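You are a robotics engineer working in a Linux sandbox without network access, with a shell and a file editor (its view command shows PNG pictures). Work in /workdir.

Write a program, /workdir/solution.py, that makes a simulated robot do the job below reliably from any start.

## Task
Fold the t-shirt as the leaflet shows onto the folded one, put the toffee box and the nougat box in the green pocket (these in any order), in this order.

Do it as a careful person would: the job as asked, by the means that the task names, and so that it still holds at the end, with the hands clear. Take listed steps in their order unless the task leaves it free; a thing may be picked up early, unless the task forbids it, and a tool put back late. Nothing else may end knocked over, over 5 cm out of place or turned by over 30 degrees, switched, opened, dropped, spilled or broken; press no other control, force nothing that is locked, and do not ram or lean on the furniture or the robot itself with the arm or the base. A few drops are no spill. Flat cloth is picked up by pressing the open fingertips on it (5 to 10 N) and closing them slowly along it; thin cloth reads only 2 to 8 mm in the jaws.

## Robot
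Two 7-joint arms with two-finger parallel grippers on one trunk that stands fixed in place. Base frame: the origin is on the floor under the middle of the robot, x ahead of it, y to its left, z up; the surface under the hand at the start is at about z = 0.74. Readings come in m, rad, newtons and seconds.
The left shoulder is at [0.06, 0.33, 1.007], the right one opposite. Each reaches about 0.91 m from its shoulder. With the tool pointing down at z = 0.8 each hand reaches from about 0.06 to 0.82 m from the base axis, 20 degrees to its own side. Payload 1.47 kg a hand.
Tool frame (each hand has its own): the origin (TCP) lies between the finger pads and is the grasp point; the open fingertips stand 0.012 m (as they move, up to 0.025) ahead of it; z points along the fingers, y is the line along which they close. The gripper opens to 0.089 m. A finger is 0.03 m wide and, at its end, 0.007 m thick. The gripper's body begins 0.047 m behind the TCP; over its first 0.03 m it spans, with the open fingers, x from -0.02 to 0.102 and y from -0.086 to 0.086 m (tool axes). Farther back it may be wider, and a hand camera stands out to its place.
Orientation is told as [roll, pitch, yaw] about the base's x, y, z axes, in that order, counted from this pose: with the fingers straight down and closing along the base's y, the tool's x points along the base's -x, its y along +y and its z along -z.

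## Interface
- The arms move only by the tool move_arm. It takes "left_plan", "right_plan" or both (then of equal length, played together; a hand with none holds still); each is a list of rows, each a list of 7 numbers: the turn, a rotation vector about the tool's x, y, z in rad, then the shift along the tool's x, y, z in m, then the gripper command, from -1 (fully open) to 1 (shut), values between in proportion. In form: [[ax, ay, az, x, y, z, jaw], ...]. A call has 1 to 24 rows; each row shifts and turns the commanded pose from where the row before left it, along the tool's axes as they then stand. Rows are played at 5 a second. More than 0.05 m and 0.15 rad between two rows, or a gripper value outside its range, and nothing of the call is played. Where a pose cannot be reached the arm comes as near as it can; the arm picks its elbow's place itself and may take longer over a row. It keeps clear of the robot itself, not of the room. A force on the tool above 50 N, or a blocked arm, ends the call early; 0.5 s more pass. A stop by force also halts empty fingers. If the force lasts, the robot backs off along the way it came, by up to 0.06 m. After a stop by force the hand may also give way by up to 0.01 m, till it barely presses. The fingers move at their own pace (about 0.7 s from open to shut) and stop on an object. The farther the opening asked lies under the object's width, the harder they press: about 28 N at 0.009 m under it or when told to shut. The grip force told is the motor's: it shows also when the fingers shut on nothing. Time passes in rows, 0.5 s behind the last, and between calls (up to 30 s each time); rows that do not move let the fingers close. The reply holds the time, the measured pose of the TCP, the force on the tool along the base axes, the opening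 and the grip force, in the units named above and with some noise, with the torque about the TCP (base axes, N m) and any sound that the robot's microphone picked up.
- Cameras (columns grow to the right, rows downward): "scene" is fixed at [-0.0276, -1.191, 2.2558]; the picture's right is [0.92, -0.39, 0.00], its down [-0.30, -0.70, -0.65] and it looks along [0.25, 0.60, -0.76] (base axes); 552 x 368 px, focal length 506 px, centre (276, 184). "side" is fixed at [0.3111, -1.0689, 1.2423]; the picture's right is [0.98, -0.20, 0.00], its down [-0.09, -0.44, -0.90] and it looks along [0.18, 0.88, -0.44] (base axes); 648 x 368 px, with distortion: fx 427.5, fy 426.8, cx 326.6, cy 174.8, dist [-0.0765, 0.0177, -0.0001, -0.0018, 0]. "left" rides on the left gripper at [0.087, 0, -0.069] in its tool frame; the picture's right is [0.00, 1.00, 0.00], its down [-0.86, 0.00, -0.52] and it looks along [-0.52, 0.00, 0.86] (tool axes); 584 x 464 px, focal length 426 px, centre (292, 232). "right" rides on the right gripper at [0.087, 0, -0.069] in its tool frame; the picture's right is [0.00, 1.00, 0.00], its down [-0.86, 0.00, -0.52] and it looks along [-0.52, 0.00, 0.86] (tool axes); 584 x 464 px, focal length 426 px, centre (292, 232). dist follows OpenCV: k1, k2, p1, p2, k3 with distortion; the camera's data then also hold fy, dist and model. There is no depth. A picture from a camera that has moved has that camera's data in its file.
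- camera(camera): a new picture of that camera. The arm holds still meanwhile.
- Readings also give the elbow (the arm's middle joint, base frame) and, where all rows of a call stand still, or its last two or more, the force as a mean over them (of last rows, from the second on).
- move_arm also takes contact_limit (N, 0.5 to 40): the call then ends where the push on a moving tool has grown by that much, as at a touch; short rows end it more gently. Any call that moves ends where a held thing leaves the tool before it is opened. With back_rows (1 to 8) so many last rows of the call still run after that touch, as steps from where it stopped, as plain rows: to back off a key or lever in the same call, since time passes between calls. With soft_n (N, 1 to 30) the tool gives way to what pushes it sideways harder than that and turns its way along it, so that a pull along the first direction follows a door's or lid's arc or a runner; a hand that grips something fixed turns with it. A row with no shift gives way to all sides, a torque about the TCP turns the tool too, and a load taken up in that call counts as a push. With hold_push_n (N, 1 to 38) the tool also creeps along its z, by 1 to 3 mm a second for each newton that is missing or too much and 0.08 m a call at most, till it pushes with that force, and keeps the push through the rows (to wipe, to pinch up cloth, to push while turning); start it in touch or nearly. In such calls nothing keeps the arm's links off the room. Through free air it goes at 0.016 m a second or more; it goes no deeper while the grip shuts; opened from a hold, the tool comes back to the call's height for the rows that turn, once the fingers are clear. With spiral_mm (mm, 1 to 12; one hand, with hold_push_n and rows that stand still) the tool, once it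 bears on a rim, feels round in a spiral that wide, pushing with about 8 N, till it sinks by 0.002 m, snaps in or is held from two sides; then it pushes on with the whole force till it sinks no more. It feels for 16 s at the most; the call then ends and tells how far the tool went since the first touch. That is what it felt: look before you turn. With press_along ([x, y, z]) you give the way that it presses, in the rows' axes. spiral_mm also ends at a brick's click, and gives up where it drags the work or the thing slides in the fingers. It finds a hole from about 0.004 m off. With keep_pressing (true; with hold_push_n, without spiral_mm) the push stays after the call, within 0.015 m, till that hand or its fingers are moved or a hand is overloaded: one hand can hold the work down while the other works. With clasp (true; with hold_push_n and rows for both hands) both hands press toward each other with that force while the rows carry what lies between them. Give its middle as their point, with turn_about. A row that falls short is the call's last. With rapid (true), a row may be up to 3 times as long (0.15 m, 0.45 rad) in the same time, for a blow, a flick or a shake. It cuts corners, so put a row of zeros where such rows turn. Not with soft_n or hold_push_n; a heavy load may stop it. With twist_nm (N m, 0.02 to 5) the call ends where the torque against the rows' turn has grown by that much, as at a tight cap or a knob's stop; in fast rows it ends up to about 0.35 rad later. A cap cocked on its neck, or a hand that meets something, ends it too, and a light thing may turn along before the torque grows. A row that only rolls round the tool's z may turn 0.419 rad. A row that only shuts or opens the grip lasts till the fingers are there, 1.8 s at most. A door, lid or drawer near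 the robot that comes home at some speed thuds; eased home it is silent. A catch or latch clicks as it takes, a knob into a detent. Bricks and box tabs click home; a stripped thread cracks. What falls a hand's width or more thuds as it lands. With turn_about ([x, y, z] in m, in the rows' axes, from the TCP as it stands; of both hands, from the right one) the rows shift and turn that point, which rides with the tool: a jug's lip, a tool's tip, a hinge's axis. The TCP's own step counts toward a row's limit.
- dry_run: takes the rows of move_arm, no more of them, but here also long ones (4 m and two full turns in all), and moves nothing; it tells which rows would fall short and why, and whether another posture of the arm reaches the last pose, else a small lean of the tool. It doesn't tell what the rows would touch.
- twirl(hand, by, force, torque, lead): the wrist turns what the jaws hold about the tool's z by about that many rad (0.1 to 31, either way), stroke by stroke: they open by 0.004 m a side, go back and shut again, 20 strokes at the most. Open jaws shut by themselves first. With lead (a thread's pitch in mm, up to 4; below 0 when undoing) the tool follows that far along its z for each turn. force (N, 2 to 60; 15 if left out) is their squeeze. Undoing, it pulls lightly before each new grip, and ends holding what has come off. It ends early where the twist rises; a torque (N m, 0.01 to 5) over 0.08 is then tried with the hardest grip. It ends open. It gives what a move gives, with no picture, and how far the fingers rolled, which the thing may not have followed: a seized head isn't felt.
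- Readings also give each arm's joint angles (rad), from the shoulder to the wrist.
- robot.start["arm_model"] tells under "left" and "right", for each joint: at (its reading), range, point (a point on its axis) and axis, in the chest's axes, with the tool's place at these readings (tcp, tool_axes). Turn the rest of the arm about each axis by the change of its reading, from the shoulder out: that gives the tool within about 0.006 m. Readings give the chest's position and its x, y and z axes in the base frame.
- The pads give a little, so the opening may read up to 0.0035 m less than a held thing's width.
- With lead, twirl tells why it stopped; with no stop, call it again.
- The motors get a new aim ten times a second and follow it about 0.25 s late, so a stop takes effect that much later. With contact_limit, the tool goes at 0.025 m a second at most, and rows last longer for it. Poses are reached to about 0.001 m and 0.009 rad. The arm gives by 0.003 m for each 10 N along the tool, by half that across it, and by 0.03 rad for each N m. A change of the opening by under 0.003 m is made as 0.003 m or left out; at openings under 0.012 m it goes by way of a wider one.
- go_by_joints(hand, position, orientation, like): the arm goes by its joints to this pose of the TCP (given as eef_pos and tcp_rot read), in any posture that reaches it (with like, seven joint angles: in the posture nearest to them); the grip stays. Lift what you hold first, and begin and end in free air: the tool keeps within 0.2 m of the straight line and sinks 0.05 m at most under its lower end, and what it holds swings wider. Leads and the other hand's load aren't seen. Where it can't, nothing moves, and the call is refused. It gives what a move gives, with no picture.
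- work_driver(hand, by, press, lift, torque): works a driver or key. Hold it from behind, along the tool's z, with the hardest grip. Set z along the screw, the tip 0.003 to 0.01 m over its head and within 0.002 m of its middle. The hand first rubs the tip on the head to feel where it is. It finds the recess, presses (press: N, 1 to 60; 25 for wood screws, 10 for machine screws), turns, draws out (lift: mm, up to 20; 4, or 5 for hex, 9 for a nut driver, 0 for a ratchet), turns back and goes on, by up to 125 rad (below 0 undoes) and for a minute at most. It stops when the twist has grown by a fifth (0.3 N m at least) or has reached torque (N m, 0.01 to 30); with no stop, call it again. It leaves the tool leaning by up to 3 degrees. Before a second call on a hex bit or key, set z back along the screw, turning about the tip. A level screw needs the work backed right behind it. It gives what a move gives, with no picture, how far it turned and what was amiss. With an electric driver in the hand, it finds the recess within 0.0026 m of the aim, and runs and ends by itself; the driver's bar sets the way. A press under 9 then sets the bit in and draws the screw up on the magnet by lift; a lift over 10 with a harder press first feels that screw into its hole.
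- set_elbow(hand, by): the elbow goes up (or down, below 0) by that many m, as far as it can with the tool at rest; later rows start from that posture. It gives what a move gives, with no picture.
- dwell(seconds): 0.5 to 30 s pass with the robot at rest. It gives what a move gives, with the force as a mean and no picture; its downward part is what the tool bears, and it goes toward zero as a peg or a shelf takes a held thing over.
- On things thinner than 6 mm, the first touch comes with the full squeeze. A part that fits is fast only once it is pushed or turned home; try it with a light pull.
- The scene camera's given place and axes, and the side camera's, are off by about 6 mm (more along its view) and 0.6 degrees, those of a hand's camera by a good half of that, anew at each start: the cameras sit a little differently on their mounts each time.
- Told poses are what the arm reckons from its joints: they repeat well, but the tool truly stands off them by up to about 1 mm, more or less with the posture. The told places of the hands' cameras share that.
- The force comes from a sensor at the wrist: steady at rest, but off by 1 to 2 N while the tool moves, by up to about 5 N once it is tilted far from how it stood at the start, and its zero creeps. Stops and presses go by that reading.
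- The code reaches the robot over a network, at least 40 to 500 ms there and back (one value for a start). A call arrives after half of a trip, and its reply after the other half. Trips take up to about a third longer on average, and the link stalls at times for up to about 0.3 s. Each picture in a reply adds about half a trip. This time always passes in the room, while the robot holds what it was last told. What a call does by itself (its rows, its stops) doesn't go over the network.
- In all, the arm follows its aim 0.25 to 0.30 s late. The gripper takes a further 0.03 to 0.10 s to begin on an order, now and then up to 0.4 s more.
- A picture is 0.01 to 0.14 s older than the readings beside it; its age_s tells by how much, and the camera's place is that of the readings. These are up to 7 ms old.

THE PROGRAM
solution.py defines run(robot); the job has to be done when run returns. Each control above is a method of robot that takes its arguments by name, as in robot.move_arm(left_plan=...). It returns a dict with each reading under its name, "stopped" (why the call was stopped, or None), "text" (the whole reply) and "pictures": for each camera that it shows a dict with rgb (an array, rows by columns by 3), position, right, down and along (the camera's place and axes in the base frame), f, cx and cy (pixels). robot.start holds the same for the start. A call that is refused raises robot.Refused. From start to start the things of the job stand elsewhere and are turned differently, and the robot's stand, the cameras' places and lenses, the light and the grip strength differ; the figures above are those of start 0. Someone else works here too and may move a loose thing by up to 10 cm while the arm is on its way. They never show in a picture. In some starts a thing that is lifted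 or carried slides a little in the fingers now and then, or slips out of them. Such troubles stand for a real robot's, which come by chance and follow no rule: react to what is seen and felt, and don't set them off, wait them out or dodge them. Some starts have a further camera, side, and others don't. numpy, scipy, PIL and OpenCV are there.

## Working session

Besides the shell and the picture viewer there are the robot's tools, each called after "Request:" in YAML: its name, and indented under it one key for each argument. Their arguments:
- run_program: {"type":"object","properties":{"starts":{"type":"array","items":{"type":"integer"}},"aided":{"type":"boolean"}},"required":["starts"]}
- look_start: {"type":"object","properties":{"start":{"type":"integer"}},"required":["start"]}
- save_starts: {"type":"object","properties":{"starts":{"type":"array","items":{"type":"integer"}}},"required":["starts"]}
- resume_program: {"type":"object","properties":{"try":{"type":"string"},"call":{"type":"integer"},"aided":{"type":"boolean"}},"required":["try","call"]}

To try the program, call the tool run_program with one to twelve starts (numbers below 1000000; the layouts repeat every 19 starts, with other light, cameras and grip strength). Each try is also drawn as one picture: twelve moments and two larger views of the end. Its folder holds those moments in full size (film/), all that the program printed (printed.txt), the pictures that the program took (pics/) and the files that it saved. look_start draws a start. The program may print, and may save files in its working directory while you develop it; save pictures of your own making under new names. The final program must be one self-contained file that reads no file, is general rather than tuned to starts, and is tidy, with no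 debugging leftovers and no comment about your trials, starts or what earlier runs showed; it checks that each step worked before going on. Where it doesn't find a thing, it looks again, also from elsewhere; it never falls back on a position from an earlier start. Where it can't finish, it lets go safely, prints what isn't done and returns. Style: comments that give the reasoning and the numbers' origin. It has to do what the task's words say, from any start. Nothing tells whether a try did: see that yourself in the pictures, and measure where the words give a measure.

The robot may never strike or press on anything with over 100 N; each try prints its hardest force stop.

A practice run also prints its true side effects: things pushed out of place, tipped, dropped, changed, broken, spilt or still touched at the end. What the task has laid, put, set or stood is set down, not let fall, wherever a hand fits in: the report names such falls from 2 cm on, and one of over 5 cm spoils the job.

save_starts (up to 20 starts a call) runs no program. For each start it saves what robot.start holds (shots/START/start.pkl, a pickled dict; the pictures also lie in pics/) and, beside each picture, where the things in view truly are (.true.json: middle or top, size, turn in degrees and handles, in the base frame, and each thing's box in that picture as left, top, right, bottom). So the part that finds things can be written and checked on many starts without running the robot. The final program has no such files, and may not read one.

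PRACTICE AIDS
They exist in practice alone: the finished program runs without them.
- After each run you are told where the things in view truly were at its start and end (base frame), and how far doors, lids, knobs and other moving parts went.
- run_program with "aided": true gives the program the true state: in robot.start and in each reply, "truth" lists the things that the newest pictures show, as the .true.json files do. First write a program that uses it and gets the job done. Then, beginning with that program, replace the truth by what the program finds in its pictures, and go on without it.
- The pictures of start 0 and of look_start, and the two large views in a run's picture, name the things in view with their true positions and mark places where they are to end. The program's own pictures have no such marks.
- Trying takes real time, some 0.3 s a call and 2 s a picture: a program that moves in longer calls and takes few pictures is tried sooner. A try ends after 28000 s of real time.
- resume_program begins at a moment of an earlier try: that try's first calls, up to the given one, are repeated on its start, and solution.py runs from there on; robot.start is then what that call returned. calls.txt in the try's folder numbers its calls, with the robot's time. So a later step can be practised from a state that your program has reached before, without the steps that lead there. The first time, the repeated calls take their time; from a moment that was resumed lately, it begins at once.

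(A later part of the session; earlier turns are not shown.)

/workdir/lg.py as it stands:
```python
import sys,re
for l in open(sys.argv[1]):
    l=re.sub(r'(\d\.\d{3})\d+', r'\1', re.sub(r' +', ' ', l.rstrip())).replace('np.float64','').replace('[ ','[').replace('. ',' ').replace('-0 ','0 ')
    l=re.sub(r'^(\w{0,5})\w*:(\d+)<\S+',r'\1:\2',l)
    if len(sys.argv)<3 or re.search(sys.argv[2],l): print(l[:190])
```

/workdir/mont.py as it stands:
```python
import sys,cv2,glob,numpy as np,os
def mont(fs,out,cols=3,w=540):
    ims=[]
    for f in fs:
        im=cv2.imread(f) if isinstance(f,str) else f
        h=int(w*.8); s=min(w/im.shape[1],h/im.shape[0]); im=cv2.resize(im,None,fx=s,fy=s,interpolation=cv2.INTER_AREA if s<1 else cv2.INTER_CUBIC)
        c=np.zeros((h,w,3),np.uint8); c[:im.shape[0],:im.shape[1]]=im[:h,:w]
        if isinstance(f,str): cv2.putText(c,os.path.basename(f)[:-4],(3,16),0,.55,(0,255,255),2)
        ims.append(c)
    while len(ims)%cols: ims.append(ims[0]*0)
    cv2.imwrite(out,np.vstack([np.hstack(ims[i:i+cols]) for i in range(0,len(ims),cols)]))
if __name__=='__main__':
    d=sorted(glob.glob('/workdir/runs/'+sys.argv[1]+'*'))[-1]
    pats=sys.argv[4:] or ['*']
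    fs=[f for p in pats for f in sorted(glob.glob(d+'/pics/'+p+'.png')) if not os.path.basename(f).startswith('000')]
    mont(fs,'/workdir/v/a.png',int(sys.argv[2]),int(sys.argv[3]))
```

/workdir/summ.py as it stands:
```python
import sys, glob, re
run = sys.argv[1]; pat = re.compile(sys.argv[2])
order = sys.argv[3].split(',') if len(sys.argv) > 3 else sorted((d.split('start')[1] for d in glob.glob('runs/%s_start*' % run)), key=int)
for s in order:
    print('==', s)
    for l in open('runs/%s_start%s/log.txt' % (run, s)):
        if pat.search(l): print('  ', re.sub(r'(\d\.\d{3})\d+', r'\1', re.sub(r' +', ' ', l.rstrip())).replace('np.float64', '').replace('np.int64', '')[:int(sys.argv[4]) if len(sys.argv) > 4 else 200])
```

```bash
cd /workdir && python3 snaps.py 029 final 0.78 0.19 370 && python3 summ.py 029 'variant|MISHAP|TROUBLE|REFUSED|^lay|^overhang' 4,5,6,10,11,16,17,13,14,15,2,18 110;  python3 summ.py 029 'TRUTH final' 4,5,6,10,11,16,17,13,14,15,2,18 25 | tr '\n' ' ' | sed 's/ *TRUTH final//g'
```

```text
== 4
   variant {'fin': (0.058, 0.048, 0.075, 18, 0.5), 'flip': (0.036, 0.026, 0.12), 'drops': [(0, 0.108)]}
   lay 0.041 {'left': 35, 'right': 45} [-0. 0.]
   overhang [ 0.005 0.007 0.006 -0.002] [ 0.008 -0.002] w 0.193 l 0.222
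   MISHAP TEST DROP
== 5
   variant {'fin': (0.054, 0.045, 0.07, 20, 0.5), 'flip': (0.036, 0.026, 0.12), 'drops': [(0, 0.14)]}
   lay 0.04 {'left': 50, 'right': 45} [-0.011 0.01 ]
   overhang [0.005 0.003 0.011 0.004] [0.006 0.003] w 0.191 l 0.231
   MISHAP TEST DROP
== 6
   variant {'fin': (0.058, 0.048, 0.075, 18, 0.5), 'flip': (0.036, 0.026, 0.13), 'drops': [(0, 0.0)]}
   lay 0.042 {'left': 35, 'right': 45} [-0. 0.]
   overhang [0.014 0.005 0.007 0.002] [0.004 0.01 ] w 0.196 l 0.224
   MISHAP TEST DROP
== 10
   variant {'fin': (0.054, 0.045, 0.07, 20, 0.5), 'flip': (0.036, 0.026, 0.13), 'drops': [(1, 0.1)]}
   lay 0.039 {'left': 40, 'right': 45} [-0. 0.]
   overhang [0.006 0.003 0.007 0.003] [0.004 0.003] w 0.191 l 0.230
   MISHAP TEST DROP
== 11
   variant {'fin': (0.058, 0.048, 0.075, 18, 0.5), 'flip': (0.036, 0.026, 0.12), 'drops': [(0, 0.122)]}
   lay 0.044 {'left': 50, 'right': 45} [-0.003 0.004]
   overhang [0.004 0.003 0.004 0.006] [-0.002 0.001] w 0.191 l 0.224
   MISHAP TEST DROP
== 16
   variant {'fin': (0.054, 0.045, 0.07, 20, 0.5), 'flip': (0.036, 0.026, 0.12)}
   lay 0.04 {'left': 45, 'right': 45} [-0. 0.]
   overhang [ 0.009 0.006 0.005 -0.002] [0.007 0.003] w 0.199 l 0.218
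== 17
   variant {'fin': (0.058, 0.048, 0.075, 18, 0.5), 'flip': (0.036, 0.026, 0.13), 'drops': [(1, 0.125)]}
   lay 0.043 {'left': 50, 'right': 45} [-0. 0.]
   overhang [0.01 0.009 0.004 0.003] [0.001 0.002] w 0.203 l 0.231
   MISHAP the arm was stopped in row 1 (left hand): the held thing left the tool; the commanded pose is now the m
   MISHAP a finger came down on the box
   MISHAP TEST DROP
== 13
   variant {'fin': (0.054, 0.045, 0.07, 20, 0.5), 'flip': (0.036, 0.026, 0.13)}
   lay 0.038 {'left': 50, 'right': 45} [-0.03 0.08]
   overhang [-0. 0.018 0.012 -0.004] [ 0.011 -0.021] w 0.197 l 0.227
   overhang [ 0.003 0.011 0.01 -0.003] [ 0.01 -0.011] w 0.196 l 0.227
   overhang [ 0.005 0.008 0.008 -0.001] [ 0.008 -0.005] w 0.197 l 0.226
   MISHAP the arm was stopped in row 8 (right hand): the held thing left the tool; the commanded pose is now the 
   MISHAP the arm was stopped in row 1 (right hand): the held thing left the tool; the commanded pose is now the 
== 14
   variant {'fin': (0.058, 0.048, 0.075, 18, 0.5), 'flip': (0.036, 0.026, 0.12)}
   lay 0.042 {'left': 35, 'right': 45} [-0. 0.]
   overhang [ 0.007 0.005 0.004 -0.003] [0.007 0.002] w 0.194 l 0.222
== 15
   variant {'fin': (0.054, 0.045, 0.07, 20, 0.5), 'flip': (0.036, 0.026, 0.12)}
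   lay 0.039 {'left': 50, 'right': 45} [-0.005 0.009]
   overhang [ 0.01 -0.002 0.002 0.005] [-0.002 0.012] w 0.188 l 0.228
   overhang [0.005 0.001 0.004 0.005] [-0.001 0.004] w 0.188 l 0.229
   MISHAP the arm was stopped in row 5 (right hand): the held thing left the tool; the commanded pose is now the 
== 2
   variant {'fin': (0.058, 0.048, 0.075, 18, 0.5), 'flip': (0.036, 0.026, 0.13)}
   TROUBLE the shirt lies in a shape that no step of the leaflet starts from
== 18
   variant {'fin': (0.054, 0.045, 0.07, 20, 0.5), 'flip': (0.036, 0.026, 0.13)}
   lay 0.041 {'left': 35, 'right': 45} [-0. 0.]
   overhang [ 0.005 0.001 0.008 -0.006] [0.013 0.005] w 0.194 l 0.217
   overhang [ 0.005 0.002 0.007 -0.006] [0.013 0.004] w 0.194 l 0.217
   overhang [ 0.004 0.003 0.004 -0.001] [0.005 0.001] w 0.195 l 0.218
   MISHAP the arm was stopped in row 7 (right hand): the held thing left the tool; the commanded pose is now the 
   MISHAP the box is not in the fingers
   MISHAP the arm was stopped in row 7 (left hand): the held thing left the tool; the commanded pose is now the m
== 4 top 0.8 mid [ == 5 top 0.802 mid == 6 top 0.803 mid == 10 top 0.806 mid == 11 top 0.801 mid == 16 top 0.805 mid == 17 top 0.8 mid [ == 13 top 0.8 mid [ top 0.807 mid top 0.812 mid == 14 top 0.805 mid == 15 top 0.802 mid top 0.802 mid == 2 == 18 top 0.806 mid top 0.804 mid top 0.805 mid 
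```

View /workdir/v/a.png

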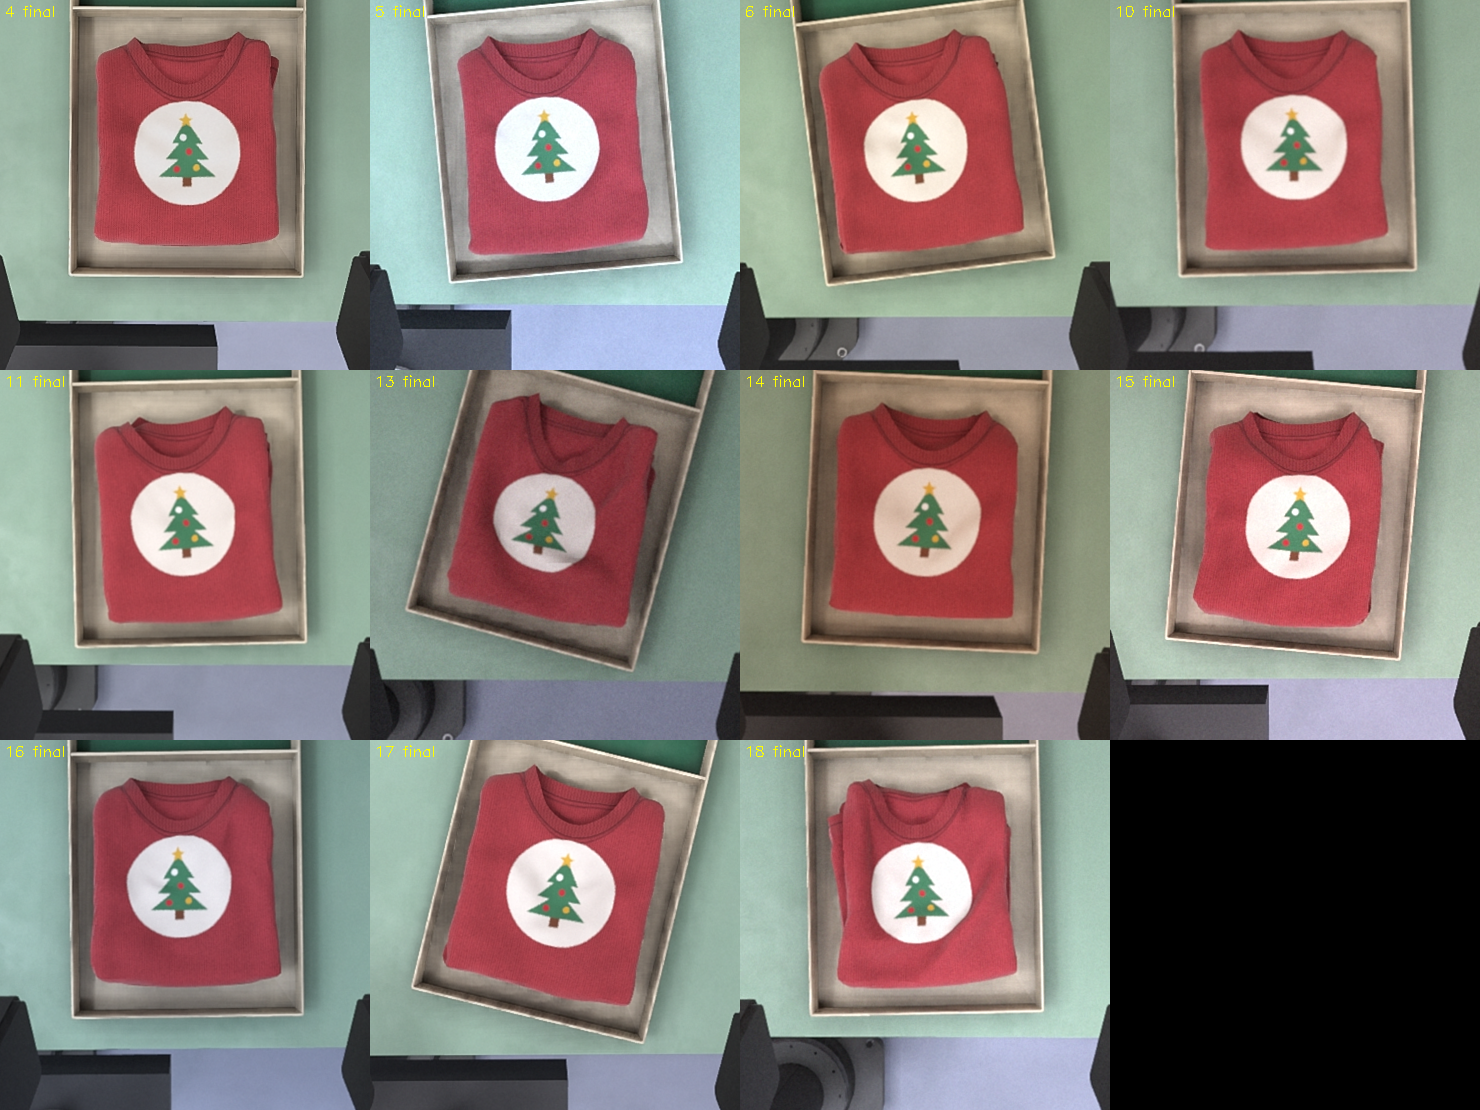

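```bash
cd /workdir && grep -E '^(half|shirt|pinch.*second|second_side|still|TRUTH)' runs/029_start2/log.txt > /tmp/l.txt; python3 lg.py /tmp/l.txt | sed -E 's/ clear .* q / /' | cut -c1-150 | tail -19; ls runs/029_start2/pics | grep png | tr '\n' ' '; python3 - <<'E'
from mont import mont
import glob
fs=[f for f in sorted(glob.glob('runs/029_start2/pics/*.png')) if '000_' not in f][-3:]
mont(fs+['runs/029_start18/snap_turned.png','runs/029_start18/snap_flipped.png','runs/029_start13/snap_flipped.png'],'v/a.png',3,480)
E
```

```text
TRUTH face_down top 0.748 mid [0.425, 0.097, 0.742] [0.195 0.266 0.742 0.192 -0.067 0.742 0.537 -0.156 0.743 0.542 0.348 0.743] [0.628, 0.095, 0.742]
shirt -0.596 [0.193 0.099] width 0.330 top 0.425
still (np.int64(0), np.int64(0))
TRUTH second_side top 0.764 mid [0.425, 0.067, 0.744] [0.197 0.018 0.748 0.193 0.191 0.742 0.533 0.282 0.743 0.541 0.101 0.747] [0.625, 0.037, 0.742]
half -0.682 [0.189 -0.049] side 0.243 cuff 0.340 0.327
still (np.int64(25), np.int64(0))
pinch:440 l t 51.6 [0.502 0.269 0.743] err [-1 0 -1.] F [0.0, 0.2, 0.1] gap 0.036 0.0 [0.5 0.3 -0.3 2.3 0.2 0.5 -2.7]
pinch:440 r t 51.6 [0.206 0.183 0.744] err [0 0 -0.] F [0.0, 0.0, 0.3] gap 0.037 0.0 [-1.1 -0.7 2.3 1.9 0.8 0.8 0.8]
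pinch:442 l t 52.9 [0.503 0.267 0.741] err [0 -1 -3.] F [-1.0, -1.0, 6.8] gap 0.037 0.8 [0.5 0.3 -0.3 2.3 0.2 0.5 -2.7]
pinch:442 r t 52.9 [0.206 0.184 0.742] err [0 1 -2.] F [-0.8, -1.9, 7.7] gap 0.038 1.8 [-1.1 -0.7 2.3 1.9 0.8 0.8 0.8]
pinch:447 l t 56.1 [0.504 0.267 0.742] err [1 -1 2.] F [0.2, -1.6, 6.4] gap 0.001 26.2 [0.5 0.3 -0.3 2.3 0.2 0.5 -2.7]
pinch:447 r t 56.1 [0.207 0.184 0.742] err [1 1 3.] F [-0.3, -1.1, 7.1] gap 0.002 26.3 [-1.1 -0.7 2.3 1.9 0.8 0.8 0.8]
secon:535 l t 60.1 [0.5 0.023 0.752] err [0 0 -2.] F [-0.1, 0.0, 0.6] gap 0.001 26.5 [0.7 0.5 -0.1 2 0 0.7 -3 ]
secon:535 r t 60.1 [0.205 0.101 0.756] err [0 -1 -2.] F [0.0, 0.2, -0.1] gap 0.002 27.0 [-0.9 -0.4 2.2 2.4 1 0.4 0.4]
secon:537 l t 61.7 [0.499 -0.027 0.754] err [0 0 0.] F [-0.2, 0.4, 0.3] gap 0.034 0.1 [0.7 0.6 0 1.8 0 0.7 -2.9]
secon:537 r t 61.7 [0.205 0.066 0.761] err [0 -1 -1.] F [0.1, 0.3, -0.1] gap 0.030 0.0 [-0.8 -0.2 2.2 2.6 0.9 0.3 0.5]
secon:538 l t 63.8 [0.5 -0.027 0.833] err [0 0 -1.] F [-0.1, -0.1, 0.0] gap 0.034 0.0 [0.7 0.4 -0.1 1.8 0 0.9 -2.9]
secon:538 r t 63.8 [0.206 0.066 0.84 ] err [1 -1 -2.] F [0.1, 0.3, 0.0] gap 0.030 0.0 [0.1 -0.3 1.2 2.6 0.7 0.6 0.6]
TRUTH second_side top 0.777 mid [0.416, 0.055, 0.747] [0.194 0.033 0.75 0.191 0.073 0.753 0.474 0.221 0.751 0.534 0.099 0.747] [0.617, 0.042, 0.742]
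000_left.png 000_right.png 000_scene.png 000_side.png 006_right.png 009_right.png 011_right.png 025_right.png 028_right.png 040_right.png 
```

View /workdir/v/a.png

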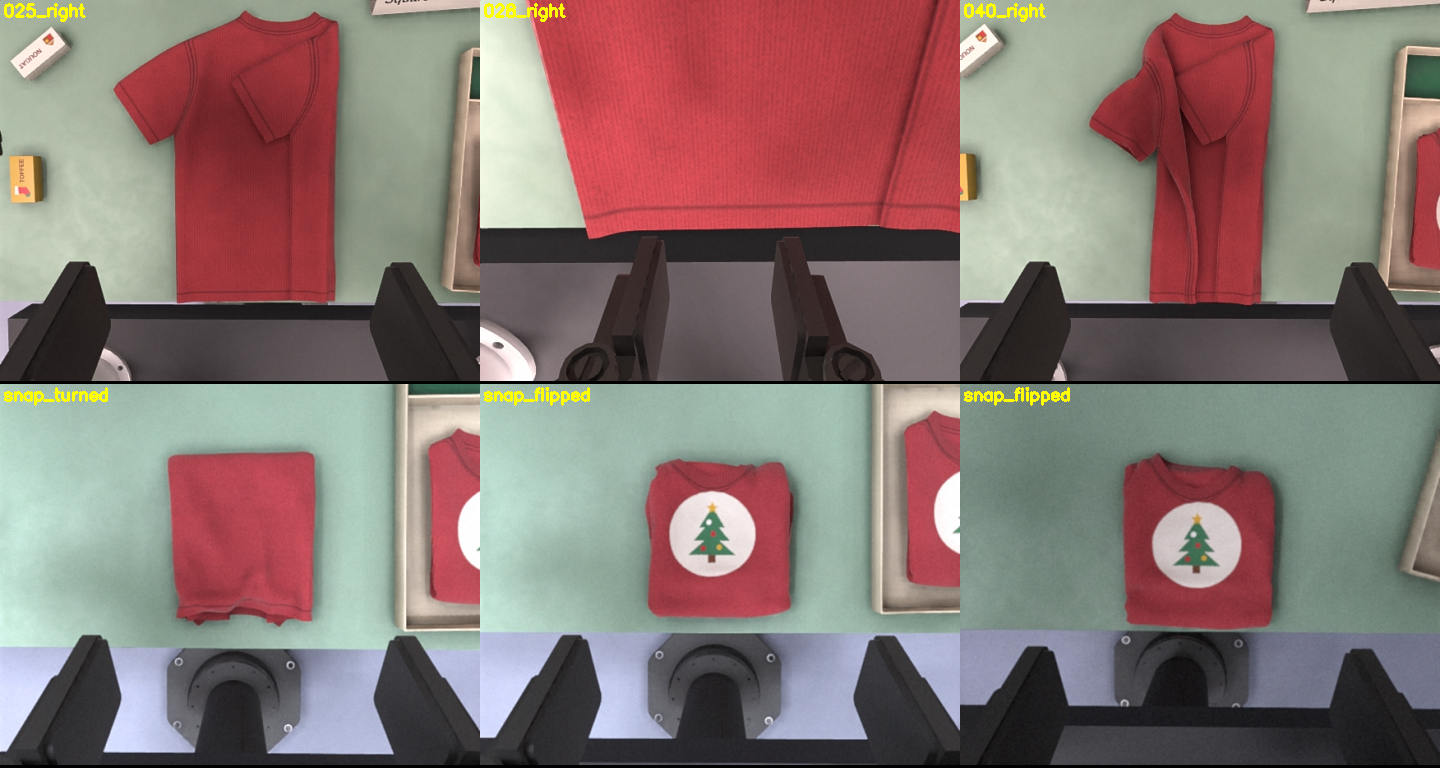

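```bash
cd /workdir && cat build.sh && wc -l src/*.py && cat src/a_core.py src/dbg.py && cat src/var.py
```

```text
#!/bin/sh
cd /workdir/src && cat a_core.py dbg.py b_vision.py c_steps.py d_boxes.py $EXTRA > ../solution.py && python3 -m py_compile ../solution.py
  207 src/a_core.py
  169 src/b_vision.py
  339 src/c_steps.py
  281 src/d_boxes.py
   46 src/dbg.py
   16 src/var.py
   93 src/x1.py
   18 src/x2.py
 1169 total
"""Fold the t-shirt onto the folded one, then put the two sweet boxes into the green pocket.

The shirt is folded as the leaflet shows: face down, sides in, hem to collar, front up. Before each
step a hand camera measures it afresh, and its outline tells whether the step before has worked.
Lengths are in m and angles in degrees, in the base frame unless told otherwise.
"""
import cv2
import numpy as np
from scipy.spatial.transform import Rotation

HANDS = ('left', 'right')
SIDE = {'left': 1, 'right': -1}
TABLE = 0.74


class Trouble(Exception):
    """A step did not go as planned."""


def unit(angle):
    return np.array([np.cos(np.radians(angle)), np.sin(np.radians(angle))])


def nearest_angle(angle, wanted):
    """Of the two directions of a line, the one nearer to the wanted angle."""
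    return wanted + (angle - wanted + 90) % 180 - 90


# ---------------------------------------------------------------------------------------- the arms
# A pose is (place of the fingertips, tool axes as columns, opening); None keeps the present value.

TIP = 0.025                         # fingertips ahead of the TCP
OPEN = 0.089
HIGH = TABLE + 0.26                 # fingertips well above everything but the leaflet
DOWN = np.diag([-1., 1., -1.])      # tool axes at roll = pitch = yaw = 0
# By the arm model the elbow spans 0.65 when straight and about 0.17 when folded to its stop.
NEAREST, FARTHEST = 0.19, 0.625


def shoulder(hand):
    return np.array([0.06, 0.33 * SIDE[hand], 1.007])


def away(hand, place):
    """The level direction from the shoulder to this place."""
    way = np.array(place[:2]) - shoulder(hand)[:2]
    return way / np.linalg.norm(way)


def attitude(yaw=0., lean=(0, 0)):
    """Tool axes at this yaw, with the fingers slanted toward +x and +y by lean."""
    slant = Rotation.from_rotvec(np.radians([lean[1], -lean[0], 0.]))
    return (slant * Rotation.from_euler('z', yaw, degrees=True)).as_matrix() @ DOWN


def stretch(hand, tip, axes):
    """What the elbow must span. The wrist lies 0.272 behind the tips and 0.076 aside (arm model)."""
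    wrist = tip - 0.272 * axes[:, 2] - shoulder(hand)
    along = wrist @ axes[:, 2]
    return np.hypot(np.linalg.norm(wrist - along * axes[:, 2]) - 0.076, along)


def beyond_reach(hand, tip, axes):
    span = stretch(hand, tip, axes)
    return max(NEAREST - span, span - FARTHEST, 0)


def pose(hand, xy, z, yaw, lean=(0, 0), gap=0., toward=None):
    """The pose with the lowest fingertip corner at height z, slanted further only if reach asks for it.

    That further slant goes along the line from the shoulder, or along toward if this is given.
    """
    tip, axes = np.array([xy[0], xy[1], z], float), attitude(yaw, lean)
    pivot = np.cross(axes[:, 2], tip - shoulder(hand) if toward is None else [*toward, 0])
    pivot *= (1 if stretch(hand, tip, axes) > 0.4 else -1) / np.linalg.norm(pivot)
    tried = Rotation.from_rotvec(np.radians(np.arange(61))[:, None] * pivot).as_matrix() @ axes
    axes = min(tried, key=lambda slanted: beyond_reach(hand, tip, slanted))
    tip[2] += 0.015 * abs(axes[2, 0]) + gap / 2 * abs(axes[2, 1])       # a finger is 0.03 wide
    return tip, axes, gap


class Arms:
    """Turns poses in the base frame into the relative rows that the robot takes."""

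    def __init__(self, robot):
        self.robot = robot
        self.reading = robot.start
        self.aim = {hand: (*self.measured(hand), self.gap(hand)) for hand in HANDS}

    def measured(self, hand):
        axes = Rotation.from_euler('xyz', self.reading[hand + '_tcp_rot']).as_matrix() @ DOWN
        return np.array(self.reading[hand + '_eef_pos']) + TIP * axes[:, 2], axes

    def gap(self, hand):
        return self.reading[hand + '_finger_gap']

    def force(self, hand):
        return np.array(self.reading[hand + '_force'])

    def picture(self, camera):
        reply = self.robot.camera(camera=camera)
        self.truth = reply.get('truth')  #DBG
        return reply['pictures'][camera]

    def shifted(self, hand, by, gap=None):
        return self.aim[hand][0] + by, None, gap

    def stages(self, keys, step):
        """Cuts the straight ways between key poses into steps that fit into a row each."""
        now = {hand: self.aim[hand] for hand in keys[0]}
        stages = []
        for key in keys:
            goal = {h: tuple(old if new is None else new for old, new in zip(now[h], key[h])) for h in now}
            spin = {h: Rotation.from_matrix(goal[h][1] @ now[h][1].T).as_rotvec() for h in now}
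            turn = max(np.linalg.norm(spin[h]) for h in now)
            way = max(np.linalg.norm(goal[h][0] - now[h][0]) for h in now) + TIP * turn
            count = max(1, int(np.ceil(max(way / step, turn / 0.145))))
            for share in np.arange(1, count + 1) / count:
                stages.append({h: (now[h][0] + share * (goal[h][0] - now[h][0]),
                                   Rotation.from_rotvec(share * spin[h]).as_matrix() @ now[h][1],
                                   goal[h][2]) for h in now})
            now = goal
        return stages

    def play(self, stages, options):
        """One call of move_arm. Tells whether the hands got there."""
        plans = {hand + '_plan': [] for hand in stages[0]}
        for stage in stages:
            for hand, (tip, axes, gap) in stage.items():
                old_tip, old_axes, _ = self.aim[hand]
                shift = (tip - TIP * axes[:, 2]) - (old_tip - TIP * old_axes[:, 2])
                row = [*Rotation.from_matrix(old_axes.T @ axes).as_rotvec(), *(old_axes.T @ shift),
                       np.clip(1 - 2 * gap / OPEN, -1, 1)]
                plans[hand + '_plan'].append([float(value) for value in row])
                self.aim[hand] = (tip, axes, gap)
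        self.reading = self.robot.move_arm(**plans, **options)
        show(self, stages[0])  #DBG
        arrived = True
        for hand in stages[0]:
            # Rows count from the pose that the robot has been told, so the aim here must follow that.
            tip, axes, gap = self.aim[hand]
            real_tip, real_axes = self.measured(hand)
            off = np.linalg.norm(real_tip - tip)
            if 'hold_push_n' in options and not self.reading['stopped']:
                way = axes @ options.get('press_along', [0, 0, 1])
                give = 0.0003 * self.force(hand)                        # 3 mm for each 10 N
                self.aim[hand] = (tip + way * (way @ (real_tip - tip - give)), axes, gap)
            elif off > 0.012 or self.reading['stopped']:
                self.aim[hand] = (real_tip, real_axes, gap)
                arrived = False
            elif off > 0.002 and np.linalg.norm(self.force(hand)) < 2.5:
                self.aim[hand] = (real_tip, axes, gap)
        return arrived

    def move(self, *keys, step=0.048, may_stop=False, **options):
        """Takes the hands through the key poses ({hand: pose} each), at most step in a row."""
        stages = self.stages(keys, step)
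        while stages:
            played, stages = stages[:24], stages[24:]
            arrived = self.play(played, options)
            if not arrived and not self.reading['stopped']:
                # With a nearly straight wrist the arm can lag; a second go lets it find its posture.
                arrived = self.play(self.stages(played[-1:], min(step, 0.02))[:24], options)
            if not arrived:
                if may_stop:
                    return
                raise Trouble('the arm was ' + (self.reading['stopped'] or 'short of its aim'))

    def press(self, hand, force, *keys):
        """Moves through the poses while the fingertips push straight down with this force."""
        down = [float(value) for value in self.aim[hand][1].T @ [0, 0, -1]]
        self.move(*({hand: key} for key in keys), hold_push_n=force, press_along=down)

    def unwind(self, hand, xy, yaw):
        """Goes by the joints to an upright pose, in the posture that is farthest from the joints' stops."""
        if self.aim[hand][0][2] < TABLE + 0.12:                         # on this way the tool may sink by 0.05
            raise Trouble('an arm cannot rise from the table')
        joints = [0.3, 0., 0., 2.1, 0., 1.3, 0.4 + SIDE[hand] * float(np.radians(yaw - 180))]
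        try:
            self.reading = self.robot.go_by_joints(hand=hand, position=[float(xy[0]), float(xy[1]), HIGH + TIP],
                                                   orientation=[0., 0., float(np.radians(yaw))], like=joints)
            self.aim[hand] = (*self.measured(hand), self.aim[hand][2])
        except self.robot.Refused:
            log('REFUSED')  #DBG
            self.move({hand: (np.array([*xy, HIGH]), attitude(yaw), None)})
        show(self, [hand])  #DBG

    def get_ready(self, left_yaw, right_yaw):
        """Both hands up and apart, turned as the next step needs them."""
        places = {'left': (0.42, max(self.aim['left'][0][1], 0.25)), 'right': (0.40, -0.3)}
        self.move({hand: (np.array([*places[hand], HIGH]), None, OPEN) for hand in HANDS}, may_stop=True)
        self.unwind('right', places['right'], right_yaw)
        self.unwind('left', (0.42, 0.25), left_yaw)

    def let_go(self):
        """After a mishap: lowers what a hand may hold, opens, and rises clear of it."""
        holding = [hand for hand in HANDS if self.aim[hand][2] == 0 and self.gap(hand) > 0.001]
        if holding:
            self.move({hand: self.shifted(hand, [0, 0, TABLE - self.aim[hand][0][2]]) for hand in holding},
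                      contact_limit=4, may_stop=True)
        self.move({hand: (None, None, max(self.gap(hand) + 0.01, 0.03)) for hand in HANDS}, may_stop=True)
        for hand in HANDS:
            tip, axes, _ = self.aim[hand]
            if tip[2] < TABLE + 0.15:
                # Back along the fingers and up: that frees them, and bends an outstretched arm.
                self.move({hand: self.shifted(hand, -0.05 * axes[:, 2])}, may_stop=True)
                self.move({hand: self.shifted(hand, [0, 0, 0.12] - 0.06 * np.append(away(hand, tip), 0))}, may_stop=True)


import sys
def log(*a):
    with open('log.txt', 'a') as f: print(*a, file=f)
np.set_printoptions(precision=3, suppress=True, linewidth=200)
MODEL = {}
def links(h, q):
    m = MODEL[h]; R = np.eye(3); t = np.zeros(3); P = []
    for a, p, ax, qq in zip(m['at'], m['point'], m['axis'], q):
        p = np.array(p); P.append(R @ p + t); ax = np.array(ax); ax = ax / np.linalg.norm(ax)
        Q = Rotation.from_rotvec(ax * (qq - a)).as_matrix(); t = R @ (p - Q @ p) + t; R = R @ Q
    return np.array(P) + [0, 0, 1.007]
def blobs(g, h):
    P = links(h, g.reading[h + '_joint angles']); tip, R = g.measured(h); p = tip - TIP * R[:, 2]; out = []
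    ch = [P[0] - [0, 0, .26], P[0], P[2], P[3], P[4], p - .247 * R[:, 2], p - .08 * R[:, 2]]
    for a, b in zip(ch, ch[1:]): out += [[*(a + (b - a) * t), .055] for t in np.linspace(0, 1, 8)]
    out += [[*(p + R @ v), .025] for v in ([.087, 0, -.069], [0, .05, -.05], [0, -.05, -.05], [0, 0, 0])]
    return np.array(out)
def clearance(g):
    if not MODEL:
        if 'arm_model' not in g.robot.start: return ''
        MODEL.update(g.robot.start['arm_model'])
    A, B = blobs(g, 'left'), blobs(g, 'right')
    D = np.linalg.norm(A[:, None, :3] - B[None, :, :3], axis=2) - A[:, None, 3] - B[None, :, 3]
    i, j = np.unravel_index(D.argmin(), D.shape)
    return 'clear %.3f (%d,%d)' % (D.min(), i // 8, j // 8)
def show(g, hs):
    r = g.reading; f = sys._getframe(2); tag = []
    while f and len(tag) < 2:
        if f.f_code.co_name not in ('move', 'press', 'play', '<module>'): tag.append('%s:%d' % (f.f_code.co_name, f.f_lineno))
        f = f.f_back
    for h in hs:
        log('<'.join(tag), h[0], 't', r['time'], g.measured(h)[0], 'err', np.round((g.measured(h)[0] - g.aim[h][0]) * 1000), 'F', r[h + '_force'], 'gap', r[h + '_finger_gap'], r[h + '_gripper_force'], clearance(g), 'ez', round(r[h + '_elbow'][2], 2), 'q', np.round(r[h + '_joint angles'], 1), (r['stopped'] or '')[:90])
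    extra = [l for l in r['text'].split('\n') if not l.startswith(('time', 'left', 'right', 'chest'))]
    if extra: log('   TEXT', extra)
def tr(g, tag, name='red t-shirt'):
    t = next((t for t in (getattr(g, 'truth', None) or []) if t['name'] == name), None)
    if t and 'own_corners' in t: log('TRUTH', tag, 'top', t['top_z'], 'mid', t['centre'], np.array(t['own_corners']).ravel(), t['neck'])
    elif t: log('TRUTH', tag, t)
def snap(g, tag, picture):
    import json
    cv2.imwrite('snap_%s.png' % tag, np.asarray(picture['rgb'])[..., ::-1])
    json.dump({k: np.asarray(picture[k]).tolist() for k in ('position', 'right', 'down', 'along', 'f', 'cx', 'cy')}, open('snap_%s.json' % tag, 'w'))
def trb(g):
    log('TRUTH boxes', [(t['name'][:6], t['centre'], t['yaw']) for t in (getattr(g, 'truth', None) or []) if 'box' in t['name']])
IDS={0: [0.46, 0.17, 0.42, -0.19], 1: [0.29, 0.66, 0.46, -0.07], 2: [0.46, 0.28, 0.46, -0.04], 3: [0.43, 0.31, 0.39, -0.04], 4: [0.46, 0.27, 0.43, -0.17], 5: [0.45, 0.12, 0.42, -0.19], 6: [0.41, 0.21, 0.45, -0.09], 7: [0.35, 0.61, 0.44, -0.14], 8: [0.45, 0.11, 0.44, -0.26], 9: [0.49, 0.34, 0.44, -0.15], 10: [0.44, 0.27, 0.44, -0.14], 11: [0.4, 0.24, 0.43, -0.18], 12: [0.49, 0.21, 0.44, -0.27], 13: [0.42, 0.19, 0.51, -0.25], 14: [0.45, 0.26, 0.43, -0.17], 15: [0.44, 0.14, 0.44, -0.28], 16: [0.42, 0.18, 0.47, -0.16], 17: [0.49, 0.2, 0.43, -0.17], 18: [0.36, 0.29, 0.38, -0.11]}
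def layout(robot):
    r=robot.start; v=np.array([*r['left_eef_pos'][:2],*r['right_eef_pos'][:2]]); return min(IDS,key=lambda s:np.abs(v-IDS[s]).sum())
FIN=[(.058,.048,.075,18,.5),(.054,.045,.07,20,.5)]
FLIP=[(.036,.026,.12),(.036,.026,.13)]
VARIANTS={s:dict(fin=FIN[i%2],flip=FLIP[i//2%2]) for i,s in enumerate([4,5,6,10,11,16,17,13,14,15,2,18,0,1,3,7,8,9,12])}
DROPS={4:[(0,.108)],5:[(0,.14)],6:[(0,0.)],10:[(1,.10)],11:[(0,.122)],17:[(1,.125)]}
for s in DROPS: VARIANTS[s]['drops']=DROPS[s]
_into=into_pocket
def into_pocket(arms,hold,pocket,stowed):
    d=V.get('drops')
    if d and d[0][0]==len(stowed):
        a=d.pop(0)[1]; entry=pocket.centre+.2*pocket.u
        arms.move(hold.at((arms.aim['right'][0][:2]+entry)/2,LIFT,(hold.yaw+pocket.angle)/2),hold.at(entry,LIFT,pocket.angle),hold.at(pocket.centre+a*pocket.u,LIFT,pocket.angle),step=.035)
        arms.move({'right':(None,None,.05)}); raise Trouble('TEST DROP')
    _into(arms,hold,pocket,stowed)
```

```bash
cd /workdir && cat src/b_vision.py
```

```text
# ------------------------------------------------------------------------------------------ seeing
# All things lie flat at known heights, so a picture can be redrawn as a map with 1 mm cells.

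CELL = 0.001
GRID_X = np.arange(0.10, 1.00, CELL)
GRID_Y = np.arange(-0.80, 0.75, CELL)


def from_above(picture, z):
    """The colours of the level plane at height z, and which cells of it the picture shows."""
    place = picture['position']
    offset = [GRID_X[:, None] - place[0], GRID_Y[None, :] - place[1], z - place[2]]
    depth, right, down = (sum(o * a for o, a in zip(offset, picture[axis])) for axis in ('along', 'right', 'down'))
    ahead = depth > 0.02
    depth = np.where(ahead, depth, 1)
    col = (picture['cx'] + picture['f'] * right / depth - 0.5).astype(np.float32)
    row = (picture['cy'] + picture['f'] * down / depth - 0.5).astype(np.float32)
    height, width = picture['rgb'].shape[:2]
    fingers = (row > 0.64 * height) & (np.abs(col - width / 2) > 0.225 * width)     # open, in the lower corners
    seen = ahead & (col > 1) & (col < width - 2) & (row > 1) & (row < height - 2) & ~fingers
    smooth = cv2.GaussianBlur(np.asarray(picture['rgb'], np.float32), (0, 0), 0.7)
    return cv2.remap(smooth, col, row, cv2.INTER_LINEAR), seen


def mosaic(pictures, z):
    """One map from several pictures; the later ones go on top."""
    rgb, seen = from_above(pictures[-1], z)
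    for picture in pictures[-2::-1]:
        more_rgb, more_seen = from_above(picture, z)
        rgb = np.where(seen[..., None], rgb, more_rgb)
        seen |= more_seen
    return rgb, seen


# Colours are judged by ratios, which shadows and exposure leave alone.

def is_red(rgb):
    """The cloth reads 0.3 and more on this scale, the beige tray about 0.05, the table below 0."""
    return (rgb[..., 0] - rgb[..., 1]) / (rgb[..., 0] + rgb[..., 1] + 10) > 0.15


def greenness(rgb):
    return (rgb[..., 1] - (rgb[..., 0] + rgb[..., 2]) / 2) / (rgb.sum(-1) + 10)


def yellowness(rgb):
    return (rgb[..., 0] - rgb[..., 2]) / (rgb.sum(-1) + 10)


def cells(mask):
    i, j = np.nonzero(mask)
    return np.stack([GRID_X[i], GRID_Y[j]], 1)


def grown(mask, by):
    size = 2 * round(by / CELL) + 1
    return cv2.dilate(mask.astype(np.uint8), np.ones((size, size), np.uint8)) > 0


def patches(mask, seen, least_area):
    """The connected parts of a mask, with specks dropped and holes (print, logo) filled."""
    mask = cv2.morphologyEx((mask & seen).astype(np.uint8), cv2.MORPH_OPEN, np.ones((3, 3), np.uint8))
    unseen = grown(~seen, 0.003)
    found = []
    for contour in cv2.findContours(mask, cv2.RETR_EXTERNAL, cv2.CHAIN_APPROX_NONE)[0]:
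        if cv2.contourArea(contour) * CELL ** 2 > least_area:
            filled = cv2.drawContours(np.zeros_like(mask), [contour], 0, 1, -1) > 0
            found.append(Patch(filled, cells(filled & unseen)))
    return found


class Patch:
    """A thing's outline, measured in axes of its own: a along u (ahead) and b along v (to the left)."""

    def __init__(self, mask, cut):
        self.mask = mask
        self.cut = cut                  # where the outline runs out of the picture
        self.points = cells(mask)
        self.area = len(self.points) * CELL ** 2
        centre, sides, angle = cv2.minAreaRect(self.points.astype(np.float32))
        self.centre, self.long, self.short = np.array(centre), max(sides), min(sides)
        self.long_angle = angle if sides[0] >= sides[1] else angle + 90
        self.turn_to(self.long_angle)

    def turn_to(self, angle):
        self.angle = angle
        self.u, self.v = unit(angle), unit(angle + 90)
        self.a, self.b = self.points @ self.u, self.points @ self.v

    def world(self, a, b):
        return a * self.u + b * self.v

    def outline(self, side, low, high):
        """The 'left', 'right', 'near' or 'far' border between low and high, every 4 mm."""
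        along, across = (self.a, self.b) if side in HANDS else (self.b, self.a)
        sign = 1 if side in ('left', 'far') else -1
        inside = (along >= low) & (along < high)
        if inside.sum() < 20:
            raise Trouble('the cloth has not the expected outline')
        slot = ((along[inside] - low) / 0.004).astype(int)
        outermost = np.full(slot.max() + 1, -np.inf)
        np.maximum.at(outermost, slot, sign * across[inside])
        there = np.nonzero(np.isfinite(outermost))[0]
        return low + 0.004 * (there + 0.5), sign * outermost[there]

    def edge(self, side, low, high):
        return float(np.median(self.outline(side, low, high)[1]))

    def align(self, guess, sides, start, end):
        """Turns the axes along the straight stretch of these sides, counted from the near end."""
        self.turn_to(guess)
        for _ in range(2):
            slopes = []
            for side in sides:
                along, across = self.outline(side, self.a.min() + start, self.a.min() + end)
                half = len(along) // 2
                slopes.append(np.median((across[-half:] - across[:half]) / (along[-half:] - along[:half])))
            self.turn_to(self.angle + np.degrees(np.arctan(np.mean(slopes))))
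        self.near, self.far = self.a.min(), self.a.max()
        self.left, self.right = (self.edge(side, self.near + start, self.near + end) for side in HANDS)
        self.middle = (self.left + self.right) / 2
        return self


def look_down(arms, hand, xy, height, yaw=180):
    """A picture from this height above xy.

    The camera looks 31 degrees off the fingers, so they are slanted by about as much; it then sits
    0.125 above their tips and 0.03 ahead.
    """
    ahead = unit(yaw - 180)
    arms.move({hand: pose(hand, np.array(xy) - 0.05 * ahead, TABLE + height - 0.135, yaw, 28 * ahead, OPEN)}, may_stop=True)
    return arms.picture(hand)


def find_cloth(arms, xy, height, thickness, least_area=0.02):
    """The red cloth nearest to xy. The right hand looks on from other places till it has seen all of it."""
    xy = np.array(xy, float)
    elsewhere = [xy + step for step in ((-0.12, 0.15), (0.12, 0.1), (0.1, -0.15), (-0.1, -0.15))]
    pictures, view = [], xy
    for _ in range(6):
        pictures.append(look_down(arms, 'right', np.clip(view, (0.3, -0.6), (0.72, 0.2)), height))
        rgb, seen = mosaic(pictures, TABLE + thickness)
        found = [patch for patch in patches(is_red(rgb), seen, least_area) if np.linalg.norm(patch.centre - xy) < 0.27]
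        if found:
            cloth = min(found, key=lambda patch: np.linalg.norm(patch.centre - xy))
            if not len(cloth.cut):
                cloth.logo = cloth.mask & ~is_red(rgb)
                cloth.picture = pictures[-1]  #DBG
                return cloth
            view = (cloth.centre + cloth.cut[np.argmax(np.linalg.norm(cloth.cut - view, axis=1))]) / 2
        elif elsewhere:
            view = elsewhere.pop(0)
    raise Trouble('the red cloth is not in view')


def check_still_there(arms, cloth, thickness):
    """From just above the cloth: someone may have moved it since it was measured."""
    picture = arms.picture('right')
    rgb, seen = from_above(picture, TABLE + thickness / 2)
    seen &= np.hypot(GRID_X[:, None] - picture['position'][0], GRID_Y[None, :] - picture['position'][1]) < 0.16
    margin = 0.012 + thickness      # the camera's own error, and what a slanted view adds
    gained = is_red(rgb) & ~grown(cloth.mask, margin)
    lost = (rgb[..., 1] > 1.1 * rgb[..., 0] + 10) & ~grown(~cloth.mask | cloth.logo, margin)
    log('still', ((gained & seen).sum(), (lost & seen).sum()))  #DBG
    if ((gained | lost) & seen).sum() * CELL ** 2 > 0.0004:
        raise Trouble('the shirt has been moved')
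```

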